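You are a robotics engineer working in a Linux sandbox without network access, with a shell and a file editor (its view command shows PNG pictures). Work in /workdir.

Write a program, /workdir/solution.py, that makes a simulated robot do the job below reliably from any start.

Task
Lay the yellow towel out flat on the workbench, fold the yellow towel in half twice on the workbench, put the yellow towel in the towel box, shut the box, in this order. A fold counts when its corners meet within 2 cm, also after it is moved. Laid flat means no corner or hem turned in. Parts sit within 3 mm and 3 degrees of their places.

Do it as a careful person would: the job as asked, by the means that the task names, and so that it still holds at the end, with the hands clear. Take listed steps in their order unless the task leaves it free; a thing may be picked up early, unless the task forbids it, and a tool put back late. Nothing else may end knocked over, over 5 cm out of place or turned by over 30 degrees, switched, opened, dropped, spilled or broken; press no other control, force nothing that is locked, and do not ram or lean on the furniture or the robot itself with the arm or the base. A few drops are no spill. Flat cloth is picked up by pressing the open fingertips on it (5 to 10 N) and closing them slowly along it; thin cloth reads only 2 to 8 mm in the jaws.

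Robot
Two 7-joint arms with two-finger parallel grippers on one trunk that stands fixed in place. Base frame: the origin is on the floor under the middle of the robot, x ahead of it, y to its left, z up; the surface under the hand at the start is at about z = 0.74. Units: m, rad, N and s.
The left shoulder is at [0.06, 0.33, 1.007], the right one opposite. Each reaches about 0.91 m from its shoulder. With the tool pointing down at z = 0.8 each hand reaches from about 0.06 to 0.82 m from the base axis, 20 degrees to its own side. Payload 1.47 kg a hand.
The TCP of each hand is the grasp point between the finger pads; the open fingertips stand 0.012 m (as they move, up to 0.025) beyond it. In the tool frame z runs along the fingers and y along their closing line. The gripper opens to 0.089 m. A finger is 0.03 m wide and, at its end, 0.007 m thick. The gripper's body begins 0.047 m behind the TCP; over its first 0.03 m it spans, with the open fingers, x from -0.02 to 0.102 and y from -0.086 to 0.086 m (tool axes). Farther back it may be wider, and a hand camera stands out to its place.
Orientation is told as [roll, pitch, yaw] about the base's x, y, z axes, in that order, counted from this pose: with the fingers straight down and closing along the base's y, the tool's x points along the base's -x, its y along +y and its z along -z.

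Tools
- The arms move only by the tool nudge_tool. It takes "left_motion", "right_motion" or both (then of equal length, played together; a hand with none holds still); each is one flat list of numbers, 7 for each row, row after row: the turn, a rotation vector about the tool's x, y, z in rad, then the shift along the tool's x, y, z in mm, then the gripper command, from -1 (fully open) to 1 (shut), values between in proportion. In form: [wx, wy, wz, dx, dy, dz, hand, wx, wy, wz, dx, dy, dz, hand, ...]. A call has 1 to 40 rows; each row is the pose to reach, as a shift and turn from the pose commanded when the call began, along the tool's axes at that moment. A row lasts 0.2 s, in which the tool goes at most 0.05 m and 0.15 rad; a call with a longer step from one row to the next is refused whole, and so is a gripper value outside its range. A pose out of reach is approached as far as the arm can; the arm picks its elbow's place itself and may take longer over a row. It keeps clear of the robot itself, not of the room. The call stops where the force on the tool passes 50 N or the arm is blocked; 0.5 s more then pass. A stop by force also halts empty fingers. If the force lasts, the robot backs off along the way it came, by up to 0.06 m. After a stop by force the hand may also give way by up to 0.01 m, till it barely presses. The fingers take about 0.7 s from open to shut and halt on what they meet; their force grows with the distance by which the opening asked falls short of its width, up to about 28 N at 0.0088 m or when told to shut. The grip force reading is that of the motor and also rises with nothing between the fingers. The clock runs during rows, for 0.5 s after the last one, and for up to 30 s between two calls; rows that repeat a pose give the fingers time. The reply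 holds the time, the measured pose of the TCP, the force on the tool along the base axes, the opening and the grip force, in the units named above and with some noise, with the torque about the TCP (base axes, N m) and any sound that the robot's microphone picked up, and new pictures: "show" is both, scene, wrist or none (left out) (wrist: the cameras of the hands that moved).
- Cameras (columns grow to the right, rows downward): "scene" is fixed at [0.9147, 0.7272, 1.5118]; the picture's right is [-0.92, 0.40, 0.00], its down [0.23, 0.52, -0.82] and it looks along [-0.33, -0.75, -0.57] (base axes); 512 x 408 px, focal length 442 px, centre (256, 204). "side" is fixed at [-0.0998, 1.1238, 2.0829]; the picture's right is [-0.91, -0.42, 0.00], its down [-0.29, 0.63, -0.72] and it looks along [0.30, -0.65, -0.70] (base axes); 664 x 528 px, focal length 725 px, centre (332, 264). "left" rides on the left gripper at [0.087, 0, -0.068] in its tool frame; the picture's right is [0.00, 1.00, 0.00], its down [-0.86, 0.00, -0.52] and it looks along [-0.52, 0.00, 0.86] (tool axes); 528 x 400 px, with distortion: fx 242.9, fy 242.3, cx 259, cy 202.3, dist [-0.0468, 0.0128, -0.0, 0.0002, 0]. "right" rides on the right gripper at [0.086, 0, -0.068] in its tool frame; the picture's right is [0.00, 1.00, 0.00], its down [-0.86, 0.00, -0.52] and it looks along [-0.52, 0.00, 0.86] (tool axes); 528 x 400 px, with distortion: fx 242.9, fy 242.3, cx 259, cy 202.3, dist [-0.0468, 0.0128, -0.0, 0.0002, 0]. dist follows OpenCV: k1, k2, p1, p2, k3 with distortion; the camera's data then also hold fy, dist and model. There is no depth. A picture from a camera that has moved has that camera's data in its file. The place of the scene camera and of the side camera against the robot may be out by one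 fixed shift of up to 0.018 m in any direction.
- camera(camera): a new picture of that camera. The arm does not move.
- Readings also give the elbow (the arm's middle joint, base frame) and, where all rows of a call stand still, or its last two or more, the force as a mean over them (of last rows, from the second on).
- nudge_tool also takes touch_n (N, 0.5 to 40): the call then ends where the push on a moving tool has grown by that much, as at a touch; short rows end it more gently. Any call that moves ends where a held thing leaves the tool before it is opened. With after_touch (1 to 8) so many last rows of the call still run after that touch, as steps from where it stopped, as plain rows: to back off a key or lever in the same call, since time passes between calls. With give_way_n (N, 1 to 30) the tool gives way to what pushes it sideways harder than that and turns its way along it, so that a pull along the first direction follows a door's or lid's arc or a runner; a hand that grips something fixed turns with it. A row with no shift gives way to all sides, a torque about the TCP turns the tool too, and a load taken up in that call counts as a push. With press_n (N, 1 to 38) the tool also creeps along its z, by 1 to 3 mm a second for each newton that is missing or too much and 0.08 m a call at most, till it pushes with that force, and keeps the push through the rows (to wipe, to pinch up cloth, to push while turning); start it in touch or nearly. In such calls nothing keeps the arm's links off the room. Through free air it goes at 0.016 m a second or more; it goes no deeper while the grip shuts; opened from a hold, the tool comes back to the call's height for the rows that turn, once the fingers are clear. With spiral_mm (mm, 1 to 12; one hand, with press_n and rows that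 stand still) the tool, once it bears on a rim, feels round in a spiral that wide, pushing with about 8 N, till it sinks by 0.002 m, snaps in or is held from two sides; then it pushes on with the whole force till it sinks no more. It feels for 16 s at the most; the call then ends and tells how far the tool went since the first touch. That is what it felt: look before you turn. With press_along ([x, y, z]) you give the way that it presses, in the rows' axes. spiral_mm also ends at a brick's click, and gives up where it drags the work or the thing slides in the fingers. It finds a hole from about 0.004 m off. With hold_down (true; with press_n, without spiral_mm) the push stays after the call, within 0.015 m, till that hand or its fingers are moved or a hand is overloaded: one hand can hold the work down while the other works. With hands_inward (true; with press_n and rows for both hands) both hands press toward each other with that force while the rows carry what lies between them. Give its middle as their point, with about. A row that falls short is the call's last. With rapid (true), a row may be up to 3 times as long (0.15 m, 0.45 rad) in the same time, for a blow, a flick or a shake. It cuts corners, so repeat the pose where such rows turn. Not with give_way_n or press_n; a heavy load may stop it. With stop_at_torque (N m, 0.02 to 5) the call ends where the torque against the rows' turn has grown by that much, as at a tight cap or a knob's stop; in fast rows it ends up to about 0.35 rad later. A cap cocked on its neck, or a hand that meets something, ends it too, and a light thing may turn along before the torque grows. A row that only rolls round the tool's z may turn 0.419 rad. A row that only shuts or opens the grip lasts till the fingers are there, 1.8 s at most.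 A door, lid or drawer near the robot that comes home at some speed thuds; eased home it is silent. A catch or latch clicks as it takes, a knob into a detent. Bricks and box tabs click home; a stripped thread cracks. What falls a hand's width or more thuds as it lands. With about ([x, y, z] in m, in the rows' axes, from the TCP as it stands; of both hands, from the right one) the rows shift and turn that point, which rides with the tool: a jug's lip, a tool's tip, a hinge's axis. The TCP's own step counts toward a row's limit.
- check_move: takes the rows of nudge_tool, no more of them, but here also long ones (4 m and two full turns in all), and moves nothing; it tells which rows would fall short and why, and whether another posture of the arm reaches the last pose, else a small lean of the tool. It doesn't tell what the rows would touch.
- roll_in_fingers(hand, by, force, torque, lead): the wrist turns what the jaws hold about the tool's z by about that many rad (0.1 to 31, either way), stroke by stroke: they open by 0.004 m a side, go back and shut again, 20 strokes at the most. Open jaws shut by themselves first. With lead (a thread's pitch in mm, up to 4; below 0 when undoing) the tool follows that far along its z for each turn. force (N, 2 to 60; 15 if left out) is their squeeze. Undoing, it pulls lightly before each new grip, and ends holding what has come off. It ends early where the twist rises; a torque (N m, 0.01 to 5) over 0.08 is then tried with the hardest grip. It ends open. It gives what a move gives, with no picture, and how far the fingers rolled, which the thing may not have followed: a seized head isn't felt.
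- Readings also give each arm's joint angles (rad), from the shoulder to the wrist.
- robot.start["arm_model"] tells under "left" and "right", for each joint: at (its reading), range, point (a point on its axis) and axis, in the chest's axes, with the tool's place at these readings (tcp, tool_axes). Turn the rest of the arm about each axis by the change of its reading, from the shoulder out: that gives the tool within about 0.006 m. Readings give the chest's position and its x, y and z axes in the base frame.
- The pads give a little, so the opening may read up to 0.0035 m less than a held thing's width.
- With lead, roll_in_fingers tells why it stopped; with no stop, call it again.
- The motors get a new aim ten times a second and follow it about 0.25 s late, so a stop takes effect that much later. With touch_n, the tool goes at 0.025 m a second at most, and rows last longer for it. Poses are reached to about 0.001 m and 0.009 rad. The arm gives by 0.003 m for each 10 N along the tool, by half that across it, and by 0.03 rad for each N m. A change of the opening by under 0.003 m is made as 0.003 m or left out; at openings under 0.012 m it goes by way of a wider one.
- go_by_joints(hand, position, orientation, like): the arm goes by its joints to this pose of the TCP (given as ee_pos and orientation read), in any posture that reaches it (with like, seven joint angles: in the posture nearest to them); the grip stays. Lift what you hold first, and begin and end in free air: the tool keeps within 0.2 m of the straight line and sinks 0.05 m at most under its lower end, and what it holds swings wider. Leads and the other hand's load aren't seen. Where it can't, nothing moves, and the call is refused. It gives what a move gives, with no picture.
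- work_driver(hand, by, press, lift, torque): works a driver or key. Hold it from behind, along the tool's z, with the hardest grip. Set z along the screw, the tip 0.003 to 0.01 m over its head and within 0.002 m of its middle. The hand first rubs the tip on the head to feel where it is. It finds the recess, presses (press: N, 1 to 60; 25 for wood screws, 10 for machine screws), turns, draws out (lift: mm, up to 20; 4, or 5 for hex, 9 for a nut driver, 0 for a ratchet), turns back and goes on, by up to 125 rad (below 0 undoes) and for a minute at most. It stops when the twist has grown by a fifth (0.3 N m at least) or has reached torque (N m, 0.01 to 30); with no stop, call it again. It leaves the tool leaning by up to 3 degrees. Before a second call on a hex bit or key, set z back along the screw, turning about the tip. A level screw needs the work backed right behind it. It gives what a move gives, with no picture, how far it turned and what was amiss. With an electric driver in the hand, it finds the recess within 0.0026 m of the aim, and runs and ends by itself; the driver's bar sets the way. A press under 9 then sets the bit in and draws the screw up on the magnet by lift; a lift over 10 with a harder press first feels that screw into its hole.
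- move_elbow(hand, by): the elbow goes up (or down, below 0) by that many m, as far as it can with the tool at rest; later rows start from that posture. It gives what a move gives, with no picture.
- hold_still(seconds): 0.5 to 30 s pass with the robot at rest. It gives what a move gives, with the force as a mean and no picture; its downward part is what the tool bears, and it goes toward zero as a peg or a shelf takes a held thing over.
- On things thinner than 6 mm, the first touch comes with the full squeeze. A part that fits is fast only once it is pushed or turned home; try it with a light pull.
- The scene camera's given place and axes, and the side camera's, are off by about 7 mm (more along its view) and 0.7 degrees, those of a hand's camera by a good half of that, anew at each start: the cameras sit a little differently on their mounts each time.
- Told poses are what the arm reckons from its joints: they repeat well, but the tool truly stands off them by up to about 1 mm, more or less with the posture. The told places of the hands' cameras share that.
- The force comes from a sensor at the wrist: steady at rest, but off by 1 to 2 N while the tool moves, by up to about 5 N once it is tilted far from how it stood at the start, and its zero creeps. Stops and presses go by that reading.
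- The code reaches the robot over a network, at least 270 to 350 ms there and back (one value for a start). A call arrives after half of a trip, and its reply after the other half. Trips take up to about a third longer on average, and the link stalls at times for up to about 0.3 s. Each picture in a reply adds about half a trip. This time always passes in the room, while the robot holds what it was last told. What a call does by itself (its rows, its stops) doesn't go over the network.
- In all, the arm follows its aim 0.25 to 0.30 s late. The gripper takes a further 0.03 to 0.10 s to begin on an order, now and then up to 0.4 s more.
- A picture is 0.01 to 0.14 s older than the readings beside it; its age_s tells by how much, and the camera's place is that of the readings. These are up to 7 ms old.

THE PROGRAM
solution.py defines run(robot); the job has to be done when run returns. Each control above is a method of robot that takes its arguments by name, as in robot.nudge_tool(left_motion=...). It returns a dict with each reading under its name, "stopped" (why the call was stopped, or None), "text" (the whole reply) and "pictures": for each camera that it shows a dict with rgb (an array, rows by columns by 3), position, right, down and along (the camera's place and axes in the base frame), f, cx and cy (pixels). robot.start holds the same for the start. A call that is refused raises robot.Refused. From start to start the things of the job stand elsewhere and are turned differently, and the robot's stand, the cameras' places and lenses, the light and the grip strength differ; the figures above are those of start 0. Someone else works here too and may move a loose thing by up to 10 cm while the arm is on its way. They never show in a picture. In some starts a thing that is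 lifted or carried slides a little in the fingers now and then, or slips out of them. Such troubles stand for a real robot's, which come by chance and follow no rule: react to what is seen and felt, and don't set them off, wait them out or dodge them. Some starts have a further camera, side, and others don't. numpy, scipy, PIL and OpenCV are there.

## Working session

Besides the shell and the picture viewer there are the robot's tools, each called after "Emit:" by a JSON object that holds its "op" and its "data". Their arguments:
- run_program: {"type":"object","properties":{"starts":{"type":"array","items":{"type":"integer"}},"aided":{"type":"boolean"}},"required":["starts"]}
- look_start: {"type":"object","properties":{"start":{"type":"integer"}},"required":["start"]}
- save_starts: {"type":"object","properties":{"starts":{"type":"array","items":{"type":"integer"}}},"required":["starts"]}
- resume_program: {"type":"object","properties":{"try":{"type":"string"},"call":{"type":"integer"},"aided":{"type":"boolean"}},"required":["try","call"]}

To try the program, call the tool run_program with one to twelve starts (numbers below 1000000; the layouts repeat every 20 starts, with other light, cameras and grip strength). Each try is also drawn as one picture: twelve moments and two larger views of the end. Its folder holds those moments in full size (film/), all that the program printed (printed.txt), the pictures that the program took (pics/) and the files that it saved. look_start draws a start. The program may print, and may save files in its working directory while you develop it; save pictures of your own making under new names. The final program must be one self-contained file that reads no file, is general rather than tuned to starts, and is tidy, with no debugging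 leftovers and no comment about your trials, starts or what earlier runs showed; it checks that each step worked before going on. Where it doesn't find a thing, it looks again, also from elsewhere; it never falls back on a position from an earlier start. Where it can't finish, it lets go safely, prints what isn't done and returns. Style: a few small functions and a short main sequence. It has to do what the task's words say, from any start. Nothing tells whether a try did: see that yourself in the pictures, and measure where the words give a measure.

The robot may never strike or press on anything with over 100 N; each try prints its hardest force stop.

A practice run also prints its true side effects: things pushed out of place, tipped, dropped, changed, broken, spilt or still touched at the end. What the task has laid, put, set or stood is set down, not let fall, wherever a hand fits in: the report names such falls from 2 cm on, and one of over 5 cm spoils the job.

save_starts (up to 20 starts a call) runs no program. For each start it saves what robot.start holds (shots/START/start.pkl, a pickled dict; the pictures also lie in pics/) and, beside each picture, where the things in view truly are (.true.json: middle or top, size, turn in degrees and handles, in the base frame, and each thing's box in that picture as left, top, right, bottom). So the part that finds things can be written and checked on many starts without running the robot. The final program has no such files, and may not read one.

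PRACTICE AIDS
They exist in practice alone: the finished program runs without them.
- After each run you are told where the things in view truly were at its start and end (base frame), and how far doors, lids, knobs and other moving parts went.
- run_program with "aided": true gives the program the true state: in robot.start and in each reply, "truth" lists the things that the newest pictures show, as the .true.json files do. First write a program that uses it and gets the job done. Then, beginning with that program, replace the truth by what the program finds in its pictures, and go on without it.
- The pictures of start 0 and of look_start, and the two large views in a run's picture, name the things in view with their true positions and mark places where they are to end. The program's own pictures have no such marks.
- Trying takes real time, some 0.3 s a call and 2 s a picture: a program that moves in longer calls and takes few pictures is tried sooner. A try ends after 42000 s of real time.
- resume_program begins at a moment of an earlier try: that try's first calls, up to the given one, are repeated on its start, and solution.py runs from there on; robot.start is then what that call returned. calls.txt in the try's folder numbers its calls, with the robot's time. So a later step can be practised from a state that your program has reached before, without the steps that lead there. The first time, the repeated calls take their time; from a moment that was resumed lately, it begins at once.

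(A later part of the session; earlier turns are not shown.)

```bash
cd /workdir && cat src/d_flat.py src/f_lid.py
```

```text
# ---------------------------------------------------------------- laying the towel flat

PINCH = 0.048         # opening with which a corner is pinched


def pinch(rig, spots, heap=False):
    """Presses open fingertips on the cloth at each hand's (xy, yaw) and closes them along it; of a heap it takes the top."""
    gap, highest = (0.06, BENCH + 0.08) if heap else (PINCH, BENCH + 0.025)
    rig.travel({h: pose(xy, highest + tip_length(gap), yaw, gap) for h, (xy, yaw) in spots.items()})
    for hand in spots:
        rig.touch_down(hand, BENCH + tip_length(gap) - 0.006)
    if not heap:
        rig.press(spots, 7)

    def closing(p):
        wiggle = 0.001 * along(p[3])
        return [changed(p, xy=p[:2] + wiggle * (k % 2), gap=gap * share, rise=tip_length(gap * share) - tip_length(gap) - 0.0025)
                for k, share in enumerate((1, 1, 0.85, 0.7, 0.55, 0.4, 0))]

    rig.play({h: closing(rig.aim[h]) for h in spots})
    if not all(map(rig.holds, spots)):
        raise Trouble("the fingers found no cloth")


def carry(rig, ways, speed=0.22, **options):
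    """Moves hands that hold the cloth, and checks that they still do."""
    touched = rig.move(ways, speed, **options)
    if not all(map(rig.holds, ways)):
        raise Trouble("the cloth slipped from the fingers")
    return touched


def trail(rig, site, hand, xy, yaw, heap=False):
    """Hangs the towel from one point and draws it down onto the bench; returns where it let go."""
    start, end = site.origin + np.array({"left": ((0.36, 0.14), (0.03, 0.06)), "right": ((0.31, 0.17), (0.03, -0.14))}[hand])
    yaw += half_turns(hand, (xy, yaw), (start, yaw), (end, yaw))
    pinch(rig, {hand: (xy, yaw)}, heap)
    level = changed(rig.aim[hand], lean=(0, 0))
    carry(rig, {hand: [changed(level, z=0.98), changed(level, xy=start, z=1.24)]}, rest=2)
    carry(rig, {hand: [changed(level, xy=start, z=0.79 + np.linalg.norm(end - start)), changed(level, xy=end, z=0.785)]})
    rig.set_gap([hand], 0.05)
    return end


def both_at(x, middle, spacing, z, yaws):
    return {h: pose((x, middle + SIDE[h] * spacing / 2), z, yaws[h], 0) for h in HANDS}


def in_turn(stations):
    return {h: [station[h] for station in stations] for h in HANDS}


def spread(rig, site, left, right):
    """Lifts two corners, pulls the cloth taut between them and draws it down onto the bench."""
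    spots, yaws = {}, {}
    for hand, corner, partner in (("left", left, right), ("right", right, left)):
        xy, yaw = corner_grip(site, hand, corner)
        inward = heading(partner.tip - corner.tip)
        across = inward + wrapped(yaw - inward, np.pi)
        turn = wrapped(-SIDE[hand] * 0.75 * np.pi - across)
        yaw += half_turns(hand, (xy, yaw), (vec(site.near, site.middle + SIDE[hand] * 0.17), yaw + turn))
        spots[hand], yaws[hand] = (xy, yaw), yaw + turn
    pinch(rig, spots)
    spacing = min(np.linalg.norm(spots["left"][0] - spots["right"][0]) - 0.025, 0.38)
    up = {h: changed(rig.aim[h], lean=(0, 0), rise=0.06) for h in HANDS}
    carry(rig, in_turn([up, both_at(site.near + 0.22, site.middle, spacing, 1.06, yaws)]))
    carry(rig, in_turn([both_at(site.near + 0.22, site.middle, 0.40, 1.06, yaws)]), 0.025, touch_n=2)
    spacing = min(rig.aim["left"][1] - rig.aim["right"][1] - 0.008, 0.38)
    way = ((0.38, 1.06), (0.28, 0.98), (0.13, 0.80), (0.03, 0.775))
    stations = [both_at(site.near + x, site.middle, spacing, z, yaws) for x, z in way]
    carry(rig, in_turn(stations[:1]), 0.15)
    carry(rig, in_turn(stations[1:]))
    rig.set_gap(HANDS, 0.05)


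def square_corners(patch):
    """The outermost points of a rectangle that lies about square to the robot: near left, near right, far right, far left."""
    ring = ring_of(patch.outline)
    return np.array([ring[np.argmax(ring @ way)] for way in ((-1, 1), (-1, -1), (1, -1), (1, 1))])


def is_flat(patch):
    quad = square_corners(patch)
    sides = np.linalg.norm(quad - np.roll(quad, -1, 0), axis=1) / np.tile(TOWEL, 2)
    crisp = [c.tip for c in corners_of(patch.outline) if c.blunt < 0.009 and abs(c.opening - np.pi / 2) < 0.38]
    beside_wood = patch.view.shows("wood", patch.middle + 1.06 * (ring_of(patch.outline) - patch.middle), BENCH + LAYER).sum() > 10
    return (patch.area > 0.95 * TOWEL.prod() and sides.min() > 0.93 and sides.max() < 1.05 and not beside_wood
            and all(any(np.linalg.norm(q - tip) < 0.012 for tip in crisp) for q in quad))


def corner_grip(site, hand, corner):
    """Where and with what yaw a hand can pinch a corner, if it can."""
    for depth, turn in product((0.02, 0.036), (0, 0.4, -0.4, 0.8, -0.8, 1.2, -1.2)):
        xy, closing = corner.tip + depth * corner.inward, along(heading(corner.inward) + turn)
        if 0.23 < np.linalg.norm(xy - SHOULDER[hand][:2]) < 0.755 and xy[0] > site.near - 0.035 and site.room_for(xy, closing, PINCH):
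            return xy, closing_yaw(closing)


def best_pair(site, patch):
    """The two tips that are most like the ends of a long hem, or else of a diagonal."""
    pairs = []
    for left, right in combinations(sorted(corners_of(patch.outline), key=lambda c: -c.tip[1]), 2):
        length = np.linalg.norm(left.tip - right.tip)
        if length > 0.32 and left.tip[1] - right.tip[1] > 0.2 and corner_grip(site, "left", left) and corner_grip(site, "right", right):
            pairs.append((left.flaw + right.flaw + 2.5 * (length > 1.08 * TOWEL[0]), left, right))
    return min(pairs, key=lambda pair: pair[0])[1:] if pairs else None


def thickest_point(patch):
    ring = ring_of(patch.outline, 0.005).astype(np.float32)
    grid = patch.middle + 0.01 * np.mgrid[-15:16, -15:16].reshape(2, -1).T
    return max(grid, key=lambda xy: cv2.pointPolygonTest(ring, tuple(map(float, xy)), True))


def lay_flat(rig, site):
    """Opens the towel step by step, till it lies flat."""
    tangled, areas, released, misses = True, [], site.origin, 0
    patch = find_towel(rig, site.towel)
    for _ in range(20):
        if is_flat(patch):
            return patch
        tips = [c for c in corners_of(patch.outline) if corner_grip(site, "right", c)]
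        pair = best_pair(site, patch)
        try:
            if tangled or not (tips or pair):
                xy = thickest_point(patch)
                released, areas = trail(rig, site, nearer_hand(xy), xy, np.pi / 2, heap=True), []
            elif pair:
                spread(rig, site, *pair)
            else:
                tip = max(tips, key=lambda c: np.linalg.norm(c.tip - released) - 0.015 * c.flaw)
                released = tip.tip
                released = trail(rig, site, "right", *corner_grip(site, "right", tip))
            misses = 0
        except Trouble as trouble:
            misses += 1
            recover(rig, site, trouble)
        site.towel = site.origin + (0.17, 0)
        patch = find_towel(rig, site.towel, "right")
        if not site.is_free(patch.view):
            site.box = find_box(rig, site.box)
            site.survey(rig)
            make_room(rig, site)
            patch = find_towel(rig, patch.middle)
        areas.append(patch.area / TOWEL.prod())
        tangled = misses > 2 or len(areas) > 4 and max(areas[-3:]) < max(areas[:-3]) + 0.05
    raise Trouble("the towel does not come to lie flat")


def recover(rig, site, trouble):
    """Sets down on the free strip whatever is still held, and opens the hands."""
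    print("Trying again:", trouble)
    for hand in HANDS:
        if holds_lid(rig, hand):
            now = rig.aim[hand]
            set_lid_down(rig, hand, changed(now, xy=(now[0], max(now[1], site.middle + 0.05)), rise=0.015, lean=(0, 0)))
    carrier = min((h for h in HANDS if rig.holds(h) and rig.aim[h][2] > 0.80), key=rig.is_twisted, default=None)
    shut = [h for h in HANDS if h != carrier and rig.aim[h][6] < 0.03]
    if shut:
        rig.set_gap(shut, 0.045)
    if carrier:
        down = pose(site.origin + (0.06, 0.08 * SIDE[carrier]), 0.79, 0.8 * np.pi * SIDE[carrier], 0)
        rig.travel({carrier: changed(down, xy=down[:2] + (0.2, 0), z=max(rig.aim[carrier][2], 0.98))})
        rig.move({carrier: [down]})
        rig.set_gap([carrier], 0.045)


# ---------------------------------------------------------------- the lid

def holds_lid(rig, hand):
    return rig.aim[hand][6] == 0 and abs(rig.gap(hand) - KNOB) < 0.005


def take_lid(rig, hand, place, highest=LID_TOP):
    """Feels for the plate beside the knob and grips the knob; returns the hand's pose."""
    yaw = grip_yaw(hand, place)
    rig.travel({hand: pose(place, highest + tip_length(0.06) + 0.035, yaw, 0.06)})
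    if not rig.touch_down(hand, LID_TOP + tip_length(0.06) - 0.005, 3) or rig.aim[hand][2] > highest + tip_length(0.06) + 0.008:
        raise Trouble("the fingers did not come down beside the knob")
    at = pose(place, rig.aim[hand][2] + 0.002 + tip_length(KNOB) - tip_length(0.06), yaw, 0.06)
    rig.play({hand: [at, at, changed(at, gap=0)]})
    if not holds_lid(rig, hand):
        raise Trouble("the fingers missed the knob")
    return rig.aim[hand]


def set_lid_down(rig, hand, over):
    try:
        carry(rig, {hand: [changed(rig.aim[hand], z=over[2]), over]}, 0.15)
    except OutOfReach:
        rig.travel({hand: over})
    rig.touch_down(hand, BENCH + 0.03, 7)
    rig.set_gap([hand], 0.06)


def shift_lid(rig, site, goal):
    """The left hand sets the lid down elsewhere on the bench."""
    site.lid = find_lid(rig, "left", site.lid)
    at = take_lid(rig, "left", site.lid)
    set_lid_down(rig, "left", changed(at, xy=goal[:2], yaw=at[3] + wrapped(goal[2] - site.lid[2], np.pi), rise=0.04))
    site.lid = find_lid(rig, "left", goal)


def free_box(rig, site):
    """Lays the lid back on the bench if it has fallen on the box or against it."""
    yaw = grip_yaw("right", site.box)
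    knobs = look_at(rig, "right", site.box[:2] + (0, 0.13), 1.08, yaw).knobs(RIM)
    if knobs and np.linalg.norm(knobs[0] - site.box[:2]) < 0.28:
        knobs = look_at(rig, "right", knobs[0] + 0.11 * along(yaw), 1.08, yaw).knobs(RIM) or knobs
        at = take_lid(rig, "right", vec(*knobs[0], site.box[2]), RIM + 0.025)
        site.lid = vec(site.box[0] - 0.01, site.box[1] + 0.37, site.box[2])
        set_lid_down(rig, "right", changed(at, xy=site.lid[:2], z=RIM + 0.11))


def make_room(rig, site):
    """Moves the lid aside if the towel could not be spread between it and the box."""
    if footprint(site.lid)[:, 1].min() - site.right < TOWEL[0] + 0.10:
        goals = [vec(site.lid[0] - back, site.right + TOWEL[0] + 0.12 + BOX[0] / 2, np.pi / 2) for back in (0, 0.02, 0.04)]
        shift_lid(rig, site, min(goals, key=lambda goal: overlap(footprint(goal), site.tray)))


def lid_in_hand(rig, yaw, drop):
    """Centre, yaw, height and slopes of the held lid's top, which is expected by drop under the TCP."""
    position = rig.measured("right")[0]
    top = position[2] - drop
    patch = max(rig.look("right").patches("wood", top), key=lambda p: len(p.slopes), default=None)
    if patch is not None and holds_lid(rig, "right"):
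        seen, share = fit_block(patch, vec(*position[:2], yaw), (top - PLATE, top), 0.02)
        if share > 0.85 and np.linalg.norm(seen[:2] - position[:2]) < 0.02 and abs(seen[3]) < 0.02:
            return seen + vec(0, 0, 0, top, 0, 0)
    raise Trouble("the lid does not sit as it should")


def seat_lid(rig, box, see):
    """Lines the held lid up with the box, lowers it and eases it off any rim that it rides on."""
    beside = 0.02 * along(rig.aim["right"][3] + np.pi)
    for _ in range(3):
        lid, now = see(), rig.aim["right"]
        shift, turn = box[:2] + beside - lid[:2], wrapped(box[2] - lid[2], np.pi)
        now = changed(now, xy=rig.measured("right")[0][:2] + shift, yaw=now[3] + turn, lean=now[4:6] - lid[4:])
        if np.linalg.norm(shift) < 0.002 and max(abs(turn), *abs(lid[4:])) < 0.012:
            break
        carry(rig, {"right": [now]}, 0.08, rest=1)
    seated = changed(now, xy=now[:2] - beside, rise=RIM + PLATE - lid[3])
    for _ in range(4):
        carry(rig, {"right": [changed(seated, rise=0.011)]}, 0.08, rest=1)
        rig.move({"right": [changed(seated, rise=-0.004)]}, speed=0.025, touch_n=4)
        rig.press(["right"], 4)
        lid = see()
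        if lid[3] + np.abs(lid[4:]) @ BOX / 2 < RIM + PLATE + 0.0035:
            return
        seated[:2] -= 0.0015 * unit(lid[4:])
    raise Trouble("the lid does not sink into the box")


def is_shut(view, box):
    """Whether the knob stands over the middle of the box and no edge of the lid sticks out."""
    top = RIM + PLATE
    block = block_corners(box, BOX + 0.008, (BENCH, top))
    edges = [outline_gaps(p, block) for p in view.patches("wood", top) if np.linalg.norm(p.middle - box[:2]) < 0.05]
    return any(np.mean(gaps < 0) > 0.95 for gaps in edges[:1]) and any(np.linalg.norm(k - box[:2]) < 0.008 for k in view.knobs(top + KNOB_HEIGHT))


def shut_box(rig, site):
    """Takes the lid by its knob and seats it on the box."""
    if np.linalg.norm(site.lid[:2] - SHOULDER["right"][:2]) > 0.67:
        shift_lid(rig, site, vec(site.box[0] - 0.03, max(site.middle + 0.05, -0.1), np.pi / 2))
        site.box = find_box(rig, site.box)
    box, site.lid = site.box, find_lid(rig, "right", site.lid)
    at = take_lid(rig, "right", site.lid)
    drop = at[2] - LID_TOP
    bias = (lid_in_hand(rig, site.lid[2], drop) - vec(0, 0, 0, LID_TOP, 0, 0)) * vec(0, 0, 0, 1, 0, 0)
    over = pose(box[:2] + (0, 0.02), at[2] + RIM - BENCH + 0.025, grip_yaw("right", box), 0)
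    turned = changed(over, xy=box[:2] + (0, 0.31), z=at[2] + 0.04)
    carry(rig, {"right": [changed(at, rise=0.04), turned, changed(over, xy=box[:2] + (0, 0.24))]}, 0.18)
    carry(rig, {"right": [over]}, 0.15, rest=1)
    seat_lid(rig, box, lambda: lid_in_hand(rig, box[2], drop) - bias)
    rig.set_gap(["right"], 0.06)
    if not is_shut(look_at(rig, "right", box[:2], RIM + 0.26, over[3]), box):
        raise Trouble("the lid does not cover the box")
```

```bash
cd /workdir && cat src/b_see.py; cat dev/mk2.sh; cat dev/m12.py; ls; ls tries 2>/dev/null | tail -30
```

```text
# ---------------------------------------------------------------- pictures

BOX = vec(0.25, 0.19)         # outer size of the box and of its lid
RIM = BENCH + 0.055
PLATE, PLUG = 0.004, 0.007    # thickness of the lid's plate and of the plug under it
LID_TOP = BENCH + PLUG + PLATE
KNOB, KNOB_HEIGHT = 0.03, 0.017
TOWEL = vec(0.40, 0.277)
LAYER = 0.004
BLUR = 0.7                    # pixels by which an outline lies inside the true edge


class View:
    """A picture with its camera's geometry and the colours of the things in it."""

    def __init__(self, picture, mount=np.zeros(6)):
        self.told = np.array(picture["position"]), np.column_stack([picture[k] for k in ("right", "down", "along")])
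        self.lens = np.array([[picture["f"], 0, picture["cx"]], [0, picture.get("fy", picture["f"]), picture["cy"]], [0, 0, 1.0]])
        self.dist = np.array(picture.get("dist", np.zeros(5)), float)
        self.remount(mount)
        rgb = cv2.GaussianBlur(np.asarray(picture["rgb"], np.float32), (0, 0), 0.7) + 1
        top, low = rgb.max(2), rgb.min(2)
        grey = (top - low < 0.25 * top) & (top > np.percentile(top, 35)) & (top < 250)
        rgb /= np.median(rgb[grey], 0) if grey.sum() > 500 else np.median(rgb)
        red, green, blue = cv2.resize(rgb, None, fx=2, fy=2, interpolation=cv2.INTER_LINEAR).transpose(2, 0, 1)
        warmth, near = red - blue, np.ones((11, 11))
        tinted = cv2.dilate(((warmth > 0.24 * red) & (warmth > 0.06)).astype(np.uint8), near) > 0
        warm = tinted & (warmth > np.minimum(0.33 * red, 0.5 * cv2.dilate(warmth, near)))
        reddish = red - green > 0.40 * warmth
        self.richness = warmth / red
        self.masks = {"towel": warm & ~reddish, "wood": warm & reddish,
                      "tray": (warmth < -0.25 * blue) & (blue > 0.3),
                      "pale": (np.abs(warmth) < 0.2 * red) & (red > 0.5),
                      "dark": (np.maximum(red, blue) < 0.33) & ~warm}

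    def remount(self, mount):
        """Corrects the told place of the camera by a small turn and shift in its own axes."""
        position, axes = self.told
        self.position, self.axes = position + axes @ mount[3:], axes @ Rotation.from_rotvec(mount[:3]).as_matrix()

    def slopes(self, pixels):
        return cv2.undistortPoints(np.reshape(pixels, (-1, 1, 2)).astype(float), self.lens, self.dist)[:, 0]

    def on_plane(self, slopes, z):
        rays = np.column_stack([slopes, np.ones(len(slopes))]) @ self.axes.T
        return (self.position + rays * ((z - self.position[2]) / np.minimum(rays[:, 2:], -0.05)))[:, :2]

    def slopes_to(self, points):
        local = (points - self.position) @ self.axes
        return local[:, :2] / np.maximum(local[:, 2:], 0.01)

    def shows(self, colour, xy, z):
        """For each point at height z, whether the picture has this colour there."""
        slopes = self.slopes_to(np.column_stack([xy, np.full(len(xy), z)])).clip(-1.6, 1.6)
        pixels = cv2.projectPoints(np.column_stack([slopes, np.ones(len(xy))]), np.zeros(3), np.zeros(3), self.lens, self.dist)[0]
        mask = np.pad(self.masks[colour], 1)
        column, row = np.clip(2 * pixels[:, 0] + 2, 0, vec(*mask.shape[::-1]) - 1).astype(int).T
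        return mask[row, column]

    def patches(self, colour, z):
        """The patches of a colour that may lie on the bench, the largest first."""
        opened = lambda name, size: cv2.morphologyEx(self.masks[name].astype(np.uint8), cv2.MORPH_OPEN, np.ones((size, size)))
        hidden = cv2.dilate(opened("dark", 13), np.ones((11, 11)))
        hidden[:3], hidden[-3:], hidden[:, :3], hidden[:, -3:] = 1, 1, 1, 1
        found = []
        for contour in cv2.findContours(opened(colour, 3), cv2.RETR_EXTERNAL, cv2.CHAIN_APPROX_NONE)[0]:
            pixels = contour[:, 0]
            if len(pixels) < 80:
                continue
            inside = cv2.drawContours(np.zeros_like(hidden), [contour], 0, 1, -1) > 0
            if colour != "towel" or np.percentile(self.richness[inside], 75) > 0.52:
                found.append(Patch(self, self.slopes(pixels / 2 - 0.25), hidden[pixels[:, 1], pixels[:, 0]] == 0, z))
        return sorted((p for p in found if 0.2 < p.middle[0] < 1.05 and abs(p.middle[1]) < 0.9), key=lambda p: -p.area)

    def knobs(self, z):
        """Where round, pale spots of the knob's size lie amid wood."""
        contours, family = cv2.findContours(self.masks["wood"].astype(np.uint8), cv2.RETR_CCOMP, cv2.CHAIN_APPROX_NONE)
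        holes = [self.on_plane(self.slopes(c / 2 - 0.25), z) for k, c in enumerate(contours) if family[0, k, 3] >= 0 and len(c) > 40]
        circles = [(*cv2.minEnclosingCircle(h.astype(np.float32)), cv2.contourArea(h.astype(np.float32))) for h in holes]
        return [vec(*xy) for xy, radius, area in circles
                if 0.7 < 2 * radius / KNOB < 1.7 and area > 1.8 * radius ** 2 and self.shows("pale", np.array([xy]), z)[0]]


class Patch:
    """The outline of a patch of colour; where it is not clear, something hides its true edge."""

    def __init__(self, view, slopes, clear, z):
        self.view, self.slopes, self.clear = view, slopes, clear
        self.bounds = slopes[clear & (beyond_hull(slopes, slopes) > -0.008)][::3]
        self.outline = view.on_plane(slopes, z)
        self.area = cv2.contourArea(self.outline.astype(np.float32))
        middle, size, angle = cv2.minAreaRect(self.outline.astype(np.float32))
        self.middle, self.size = vec(*middle), np.sort(size)[::-1]
        self.yaw = np.radians(angle) + (size[0] < size[1]) * np.pi / 2
        self.whole = clear.mean() > 0.98


def block_corners(place, size, heights):
    """The corners of an upright block at place = (x, y, yaw)."""
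    length, width = along(place[2]) * size[0] / 2, along(place[2] + np.pi / 2) * size[1] / 2
    return np.array([[*(place[:2] + a * length + b * width), z] for z in heights for a, b in ((1, 1), (-1, 1), (-1, -1), (1, -1))])


def footprint(place, size=BOX):
    return block_corners(place, size, [0])[:, :2].astype(np.float32)


def box_in(view):
    """The wooden patch that is as large as the box and has no knob."""
    knobs = view.knobs(RIM)
    for patch in view.patches("wood", RIM):
        if 0.5 < patch.area / BOX.prod() < 1.6 and patch.size[0] < 0.34 and all(np.linalg.norm(k - patch.middle) > 0.08 for k in knobs):
            return patch


Lid = namedtuple("Lid", "middle yaw whole")


def lid_in(view):
    """Of the rectangles around a knob, the one whose border best parts wood from the rest."""
    def wood_on(place, margin):
        corners = footprint(place, BOX + 2 * margin)
        return view.shows("wood", np.vstack(np.linspace(corners, np.roll(corners, 1, 0), 30)), LID_TOP).mean()

    places = [vec(*knob, yaw) for knob in view.knobs(LID_TOP + KNOB_HEIGHT) for yaw in np.arange(-np.pi / 2, np.pi / 2, 0.02)]
    contrasts = [np.mean([wood_on(place, -margin) - wood_on(place, margin) for margin in (0.003, 0.006, 0.012)]) for place in places]
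    if max(contrasts, default=0) > 0.35:
        place = places[np.argmax(contrasts)]
        return Lid(place[:2], place[2], True)


def beyond_hull(points, others):
    """How far each point lies outside the convex hull of others."""
    hull = others[cv2.convexHull(1000 * others.astype(np.float32), returnPoints=False)[:, 0]]
    edges = np.roll(hull, -1, 0) - hull
    normals = edges[:, ::-1] * (1, -1) / np.linalg.norm(edges, axis=1, keepdims=True)
    return (points @ normals.T - (hull * normals).sum(1)).max(1)


def outline_gaps(patch, corners):
    """How many pixels each point of the outline lies outside the picture of a block."""
    return beyond_hull(patch.bounds, patch.view.slopes_to(corners)) * patch.view.lens[0, 0]


def softened(gaps, scale):
    return np.sign(gaps) * scale * np.sqrt(np.log1p((gaps / scale) ** 2))


def fit_block(patch, place, heights, slack=0.001):
    """Fits a block as large as the box: (x, y, yaw, rise, two slopes), and the share of the outline that agrees."""
    def gaps(q):
        corners = block_corners(q[:3], BOX, vec(*heights) + q[3])
        corners[:, 2] += (corners[:, :2] - q[:2]) @ q[4:]
        return outline_gaps(patch, corners) + BLUR

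    q = vec(*place[:3], 0, 0, 0)
    for scale in (20, 4, 0.7):
        q = least_squares(lambda q: np.append(softened(gaps(q), scale), q[3:] / slack), q, x_scale=0.004).x
    return q, np.mean(np.abs(gaps(q)) < 2)


def fit_mount(patches, place):
    """The correction of a camera's told place with which its views of the box agree, and the box's place."""
    def errors(q, scale):
        for patch in patches:
            patch.view.remount(q[:6])
        corners = block_corners(q[6:9], BOX, (BENCH, RIM))
        gaps = np.concatenate([outline_gaps(patch, corners) + q[9] for patch in patches])
        return np.concatenate([softened(gaps, scale), q[:3] / 0.0017, q[3:6] / 0.001])

    q = vec(*np.zeros(6), *place, BLUR)
    for scale in (4, 0.7):
        fit = least_squares(errors, q, args=(scale,), x_scale=[0.004] * 9 + [1])
        q = fit.x
    return q[:6], q[6:9], np.mean(np.abs(fit.fun) < 1)


Corner = namedtuple("Corner", "tip inward opening blunt flaw")


def ring_of(outline, step=0.002):
    """The outline as evenly spaced points, counter-clockwise."""
    points = gaussian_filter1d(outline, 1.5, axis=0, mode="wrap")
    if cv2.contourArea(points.astype(np.float32), oriented=True) < 0:
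        points = points[::-1]
    points = np.vstack([points, points[:1]])
    way = np.append(0, np.linalg.norm(np.diff(points, axis=0), axis=1).cumsum())
    return np.column_stack([np.interp(np.arange(0, way[-1], step), way, points[:, k]) for k in (0, 1)])


def line_through(points):
    """A point on the best line, its direction from the first point to the last, and the points' scatter."""
    middle = points.mean(0)
    _, spread, axes = np.linalg.svd(points - middle)
    return middle, axes[0] * np.sign(axes[0] @ (points[-1] - points[0])), spread[1] / np.sqrt(len(points))


def meeting_of(a, u, b, v):
    return a + u * np.linalg.lstsq(np.column_stack([u, -v]), b - a, rcond=None)[0][0]


def corners_of(outline):
    """The tips of an outline; the flaw tells how unlike a crisp, square cloth corner each one is."""
    ring = ring_of(outline)
    angle = (heading((np.roll(ring, 13, 0) - ring).T) - heading((np.roll(ring, -13, 0) - ring).T)) % (2 * np.pi)
    corners = []
    for i in np.flatnonzero((angle == minimum_filter1d(angle, 17, mode="wrap")) & (angle < 2.45)):
        (a, u, rough_u), (b, v, rough_v) = (line_through(ring.take(i + way * np.arange(4, 24), 0, mode="wrap")) for way in (1, -1))
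        opening = (heading(v) - heading(u)) % (2 * np.pi)
        inward = unit(ring.take(i + np.arange(-20, 21), 0, mode="wrap").mean(0) - ring[i])
        near = ring.take(i + np.arange(-6, 7), 0, mode="wrap")
        tip = near[np.argmin(near @ inward)]
        blunt = np.linalg.norm(meeting_of(a, u, b, v) - tip)
        flaw = min(blunt / 0.007, 2) + min((rough_u + rough_v) / 0.002, 1.5) + abs(opening - np.pi / 2) / (0.3 if opening > np.pi / 2 else 0.8)
        corners.append(Corner(tip - 0.002 * inward, inward, opening, blunt, flaw))
    return corners


def rectangle_of(patch):
    """Where the hems of a rectangle that lies across the bench meet: near left, near right, far right, far left."""
    left = along(wrapped(patch.yaw - np.pi / 2, np.pi) + np.pi / 2)
    frame = np.array([(left[1], -left[0]), left])
    ring = (ring_of(patch.outline) - patch.middle) @ frame.T
    corners = []
    for signs in ((-1, 1), (-1, -1), (1, -1), (1, 1)):
        inset = patch.size[::-1] / 2 - ring * signs
        hems = [ring[(inset[:, k] < np.minimum(0.035, inset[:, 1 - k] - 0.012)) & (abs(inset[:, 1 - k] - 0.065) < 0.04)] for k in (0, 1)]
        if min(map(len, hems)) < 15:
            raise Trouble("the towel is not a rectangle")
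        (a, u, _), (b, v, _) = map(line_through, hems)
        corners.append(meeting_of(a, u, b, v))
    return patch.middle + np.array(corners) @ frame
#!/bin/sh
cd /workdir; cat src/[a-y]_*.py dev/dbg.py $(for f in "$@"; do echo dev/$f.py; done) > solution.py; python3 -c "import ast;ast.parse(open('solution.py').read())"; date
_ft = find_towel
class Late(Exception): pass
def find_towel(rig, near, hand=None, layers=1):
    if layers == 1 and rig.reply['time_s'] > LATE: raise Late
    return _ft(rig, near, hand, layers)
LATE = 1150
_cm = check_corners
def check_corners(*a):
    """logs both probes always"""
    global all
    import builtins
    def all(g):
        print('@  meet', builtins.all(list(g))); return True
    try: return _cm(*a)
    finally: del all
def run(robot):
    rig = Rig(robot); site = Site(rig); rng = np.random.default_rng(int(robot.start['pictures']['scene']['rgb'].sum())); ok = False
    for k in range(8):
        if rig.reply['time_s'] > LATE - 170: break
        ok = False; DEPTH[2] = rng.choice([.055, .058])
        try:
            pack_towel(rig, site); ok = True
            rig.travel({'right': changed(rig.aim['right'], z=0.9, gap=WIDE)}); rig.look('right'); corners(rig, 'boxend')
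        except Trouble as trouble: recover(rig, site, trouble)
        except Late: break
    for k in range(3 * ok):
        try: k and free_box(rig, site); shut_box(rig, site); break
        except Trouble as trouble: recover(rig, site, trouble)
    rig.travel({})
dev
pics
runs
shots
solution.py
src
src_bak_ctx10
src_bak_ctx11
src_bak_ctx5
src_bak_ctx9
start0
v
```

```bash
cd /workdir; cat dev/dbg.py; ls runs | tail -30; cat dev/cyc.py
```

```text
import time
np.set_printoptions(precision=4, suppress=True, linewidth=200)
_log = open('log.txt', 'w', buffering=1); _print = print
def print(*a, **k): _print(*a, file=_log, **k)
_Rig = Rig
class Rig(_Rig):
    def __init__(s, robot):
        s.truth = {}; s.t0 = time.time(); s.note(robot.start); s.elbow = 0
        _Rig.__init__(s, robot)
    def note(s, r):
        for t in r.get('truth') or []: s.truth[t['name']] = t
    def play(s, paths, **kw):
        try: return _Rig.play(s, paths, **kw)
        finally:
            s.elbow = min(s.elbow, s.reply['right_elbow'][1])
            extra = [l for l in s.reply['text'].split('\n') if not l.startswith(('time_s', 'left_', 'right_', 'chest')) and 'joints allow' not in l and 'as much as was asked' not in l]
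            if extra: print('   !!', s.reply['time_s'], ' | '.join(extra)); s.say('after')
    def swing(s, hand, goal):
        print('   swing', hand, goal); r = _Rig.swing(s, hand, goal); s.say(f'swung {r}', [hand]); return r
    def press(s, hands, force):
        z = [s.measured(h)[0][2] for h in hands]; _Rig.press(s, hands, force); print('    press', F([s.measured(h)[0][2] - a for h, a in zip(hands, z)]), [round(s.force(h)[2], 1) for h in hands])
    def look(s, cam):
        r = s.robot.camera(camera=cam); s.note(r)
        if cam in HANDS:
            d = np.array(r[cam + '_ee_pos']) - s.reply[cam + '_ee_pos'] if cam + '_ee_pos' in r else A(0, 0, 0)
            if np.linalg.norm(d) > 0.0007: print('   settle', d)
        return View(r['pictures'][cam], s.mount.get(cam, np.zeros(6)))
    def say(s, tag, hands=HANDS):
        r = s.reply; f = lambda v, n=3: str(np.round(v, n).tolist()).replace(' ', '')
        print(f"[{tag}] t={r['time_s']} wall={time.time()-s.t0:.0f} elb={s.elbow:.2f}", *[f"| {h[0]} {f(r[h+'_ee_pos'])} w={r[h+'_grip_width']} j={f(r[h+'_joint angles'],1)}" for h in hands])
    def towel(s, cam=None):
        if cam: s.look(cam)
        t = s.truth.get('yellow towel')
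        if not t: return
        C = np.array(t['own_corners'])
        print('    true', str(t['own_corners']).replace(' ', ''), 'top', t['top_z'], 'open', t['lies_open'], *([] if np.ptp(C[:, :2], axis=0).max() < 0.07 else [[round(1000 * np.linalg.norm(C[a] - C[b])) for a, b in ((0, 1), (2, 3), (1, 2), (3, 0), (0, 2), (1, 3))]]),
              *([] if np.ptp(C[:, :2], axis=0).max() >= 0.07 else ['REL', str(np.round(1000 * (C[np.argsort(C[:, 2])] - C[np.argmin(C[:, 2])])[1:]).astype(int).tolist()).replace(' ', ''), 'MAX', round(1000 * max(np.linalg.norm((a - b)[:2]) for a in C for b in C))])); return t
A = vec; PI = np.pi
def _wrap(name, after):
    f = globals().get(name)
    if f is None: return
    def g(*a, **k):
        r = f(*a, **k); after(r, *a, **k); return r
    globals()[name] = g
def _before(name, before):
    f = globals().get(name)
    if f is None: return
    def g(*a, **k):
        before(*a, **k); return f(*a, **k)
    globals()[name] = g
_wrap('find_towel', lambda p, rig, *a: (rig.say('towel', []), print(f'    seen a={p.area/TOWEL.prod():.3f} size={p.size} mid={p.middle} clear={p.clear.mean():.2f}', *[f'({c.tip[0]:.3f},{c.tip[1]:.3f})f{c.flaw:.1f}{_which(rig, c.tip)}' for c in corners_of(p.outline)]), rig.towel()))
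for _n, _t in (('find_lid', 'towel box lid'), ('find_box', 'towel box')):
    _wrap(_n, lambda p, rig, *a, _n=_n, _t=_t: print('   ', _n[5:], p, 'true', {k: v for k, v in rig.truth.get(_t, {}).items() if k in ('centre', 'top', 'yaw', 'tilt')}))
def _which(rig, xy):
    t = rig.truth.get('yellow towel')
    if not t: return ''
    d = np.linalg.norm(np.array(t['own_corners'])[:, :2] - xy, axis=1); return f'c{np.argmin(d)}@{1000*d.min():.0f}'
_before('spread', lambda rig, site, l, r: print('== spread', *[f'({c.tip[0]:.2f},{c.tip[1]:.2f})f{c.flaw:.1f} {_which(rig, c.tip)}' for c in (l, r)], f'len {np.linalg.norm(l.tip - r.tip):.3f}'))
_before('trail', lambda rig, site, hand, xy, yaw, heap=False: print('== trail', hand, 'heap' if heap else 'tip', np.round(xy, 2), _which(rig, xy)))
_wrap('fit_mount', lambda r, *a: print('    mount', *r))
_wrap('rectangle_of', lambda r, *a: print('    quad', str(np.round(r, 3).tolist()).replace(' ', '')))
_wrap('pinch', lambda r, rig, spots, *a: rig.say('pinched', list(spots)))
_wrap('edge_pinch', lambda r, rig, *a, **k: rig.say('edge pinched', ['right']))
_wrap('carry', lambda r, rig, ways, *a, **k: rig.say('carried' + (' taut' if r else ''), list(ways)))
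_before('recover', lambda rig, *a: rig.say('RECOVER'))
for _n in ('fold_lengthwise', 'fold_across', 'stow', 'shift_lid', 'shut_box', 'free_box'): _before(_n, lambda *a, _n=_n, **k: print('==', _n))
_wrap('lid_in_hand', lambda r, rig, *a: print('    in hand', r, 'tcp', rig.measured('right')[0], 'F', rig.force('right'), {k: v for k, v in rig.truth.get('towel box lid', {}).items() if k in ('centre', 'yaw', 'tilt')}))
_wrap('stowed_packet', lambda r, rig, *a: (print('== stowed', bool(r)), rig.towel()))
_wrap('make_room', lambda r, rig, site: print('    site', site.near, site.right, site.left, site.middle))

F = lambda v: str(np.round(1000 * np.array(v)).astype(int).tolist()).replace(' ', '')
def corners(rig, tag, ident=False):
    t = rig.truth.get('yellow towel')
    if not t: return
    C = np.array(t['own_corners'])
    if ident or not hasattr(rig, 'ids'): rig.ids = [np.argmax(C[:, :2] @ w) for w in ((-1, 1), (-1, -1), (1, -1), (1, 1))]
    C = C[rig.ids]
    if tag == 'flat':
        ac = unit((C[0] + C[3] - C[1] - C[2])[:2])
        print('@flat shear', F([(C[0] - C[3])[:2] @ ac, (C[1] - C[2])[:2] @ ac]), 'z', F(C[:, 2] - .743), 'yaw', round(np.degrees(np.arctan2(*ac)), 1), 'open', t['lies_open'], 'top', F(t['top_z'] - .746)); return
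    if tag.startswith('box'): C = np.column_stack([-C[:, 1], C[:, 0], C[:, 2]])
    rel = ['A2', F(C[0] - C[3])] + (['B2-B1', F(C[1] - C[2])] if np.linalg.norm(C[2] - C[3]) > 0.15 else ['B2', F(C[1] - C[3]), 'B1', F(C[2] - C[3]), 'MAX', F(max(np.linalg.norm((a - b)[:2]) for a in C for b in C))])
    print(f'@{tag:6s}', *rel, 'zA1', F(C[3, 2] - .743), 'top', F(t['top_z'] - .746), f't={rig.reply["time_s"]:.0f}')
_before('smooth_corners', lambda rig, *a: corners(rig, 'flat', True))
_before('fold_lengthwise', lambda rig, *a: corners(rig, 'flat', True))
_find = find_towel
def find_towel(rig, near, hand=None, layers=1):
    p = _find(rig, near, hand, layers)
    if layers > 1: corners(rig, f'fold{layers // 2}'); print('@  size', F(p.size), f'fill {p.area / p.size.prod():.3f}')
    return p
_wrap('scoop', lambda r, rig, ways: print('@  jaws', F([rig.gap(h) for h in ways])))
_before('lay_down', lambda rig, ends, *a, **k: print('@  jaws end', F([rig.gap(h) for h in ends])))
_wrap('draw_near', lambda r, rig, p: r is not p and print('@draw_near'))
_wrap('bulge_at', lambda r, *a: print('    bulge', F(r)))

_wrap('find_box', lambda r, rig, *a: rig.truth.get('yellow towel') and np.linalg.norm(np.mean(rig.truth['yellow towel']['own_corners'], 0)[:2] - r[:2]) < 0.17 and corners(rig, 'box'))

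def _th(r, rig, xy, outward, floor):
    t = rig.truth.get('yellow towel')
    print('@  probe', 'box' if floor else 'bench', f'{1000 * r:.1f}', *([] if not t else ['reach', F([(c - xy) @ outward for c in np.array(t['own_corners'])[rig.ids][[3, 0, 1, 2], :2] if np.linalg.norm(c - xy) < .2])]))
_wrap('thickness_at', _th)
_before('pack_towel', lambda rig, site: print('@cycle', F([DEPTH[2], DEPTH[4]])))
_wrap('shut_box', lambda r, rig, site: (rig.travel({}), rig.look('right'), print('@shut', {k: v for k, v in rig.truth.get('towel box lid', {}).items() if k in ('centre', 'yaw', 'tilt')}, rig.truth.get('towel box', {}).get('centre'), 't', rig.reply['time_s'])))
_wrap('is_shut', lambda r, view, box: print('@  is_shut', r, [(round(np.mean(g < 0), 3), round(np.percentile(g, 95), 1)) for g in [outline_gaps(p, block_corners(box, BOX + .008, (BENCH, RIM + PLATE))) for p in view.patches('wood', RIM + PLATE) if np.linalg.norm(p.middle - box[:2]) < .05]], F([k - box[:2] for k in view.knobs(RIM + PLATE + KNOB_HEIGHT)])))
072_start111
073_start110
074_start110
075_start80
076_start80
077_start80
078_start103
078_start105
078_start106
078_start111
078_start80
078_start89
078_start92
078_start93
078_start95
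078_start97
078_start98
078_start99
079_start102
079_start109
079_start110
079_start81
079_start86
079_start88
079_start89
079_start92
079_start94
079_start95
079_start98
079_start99
import glob,re,sys
for f in sorted(glob.glob(f'/workdir/runs/{sys.argv[1]}_*/log.txt'),key=lambda f:int(re.search(r'start(\d+)',f)[1])):
    st=re.search(r'start(\d+)',f)[1]; T=open(f).read()
    for c in T.split('@cycle')[1:]:
        L=c.split('\n'); o=[st.rjust(2),L[0].strip()]; seq=''; flat=None
        for l in L[1:]:
            if l.startswith('== spread'): seq+='S'
            elif l.startswith('== trail'): seq+='H' if 'heap' in l else 'T'
            elif l.startswith('Trying'):
                w={'a layer of':'L','corners of the folds':'P','no cloth':'n','slipped':'s','layers':'m','reach':'r','no longer':'f','first fold':'W','neatly':'B','second fold':'P','missed the knob':'k','left the tool':'s'}; k=[v for a,v in w.items() if a in l]; k=k[0] if k else '?'+l[14:50]
                if flat: o.append('!'+k)
                else: seq+=k
            elif l.startswith('@flat'):
                m=re.match(r'@flat shear (\S+) z (\S+)',l)
                if not flat: o.append(f'n{len(re.findall("[SHT]",seq))}'+''.join(re.findall(r'[sr]|[?]',seq))); o.append(''); flat=len(o)-1
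                o[flat]=f'sh{m[1]}'
            elif l.startswith('@fold1'): m=re.match(r'@fold1 +A2 (\S+) B2-B1 (\S+)',l); o.append('F1 '+(re.sub(r',-?\d+\]',']',m[1]+m[2]) if m else '??'))
            elif l.startswith('@boxend'): o.append('END '+(re.findall(r'MAX (\d+)',l) or ['?'])[0])
            elif l.startswith('@fold2') and any(x.startswith('F2') for x in o): o.append('~'+(re.findall(r'MAX (\d+)',l) or ['?'])[0])
            elif l.startswith(('@fold2','@box')): o.append(('F2 ' if 'fold' in l else 'BOX ')+''.join(re.sub(r',-?\d+\]',']',x) for x in re.findall(r'\[.*?\]',l))+' '+(re.findall(r'MAX (\d+)',l) or ['?'])[0])
            elif l.startswith('@  jaws'): o.append(('>' if 'end' in l else 'j')+re.search(r'\[(.*)\]',l)[1])
            elif l.startswith('@  meet'): o.append('OK' if 'True' in l else 'NO')
            elif l.startswith('@draw'): o.append('DRAW')
            elif 'probe' in l: o.append('p'+l.split()[3]+(f'({min(eval(l.split()[5]))})' if 'reach' in l else ''))
            elif l.startswith('@shut'): o.append('SHUT '+l[6:].replace("'",'').replace(' ',''))
        print(' '.join(o).replace(' >','>').replace('][','|').replace('[','').replace(']',''), '' if flat else seq)
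```

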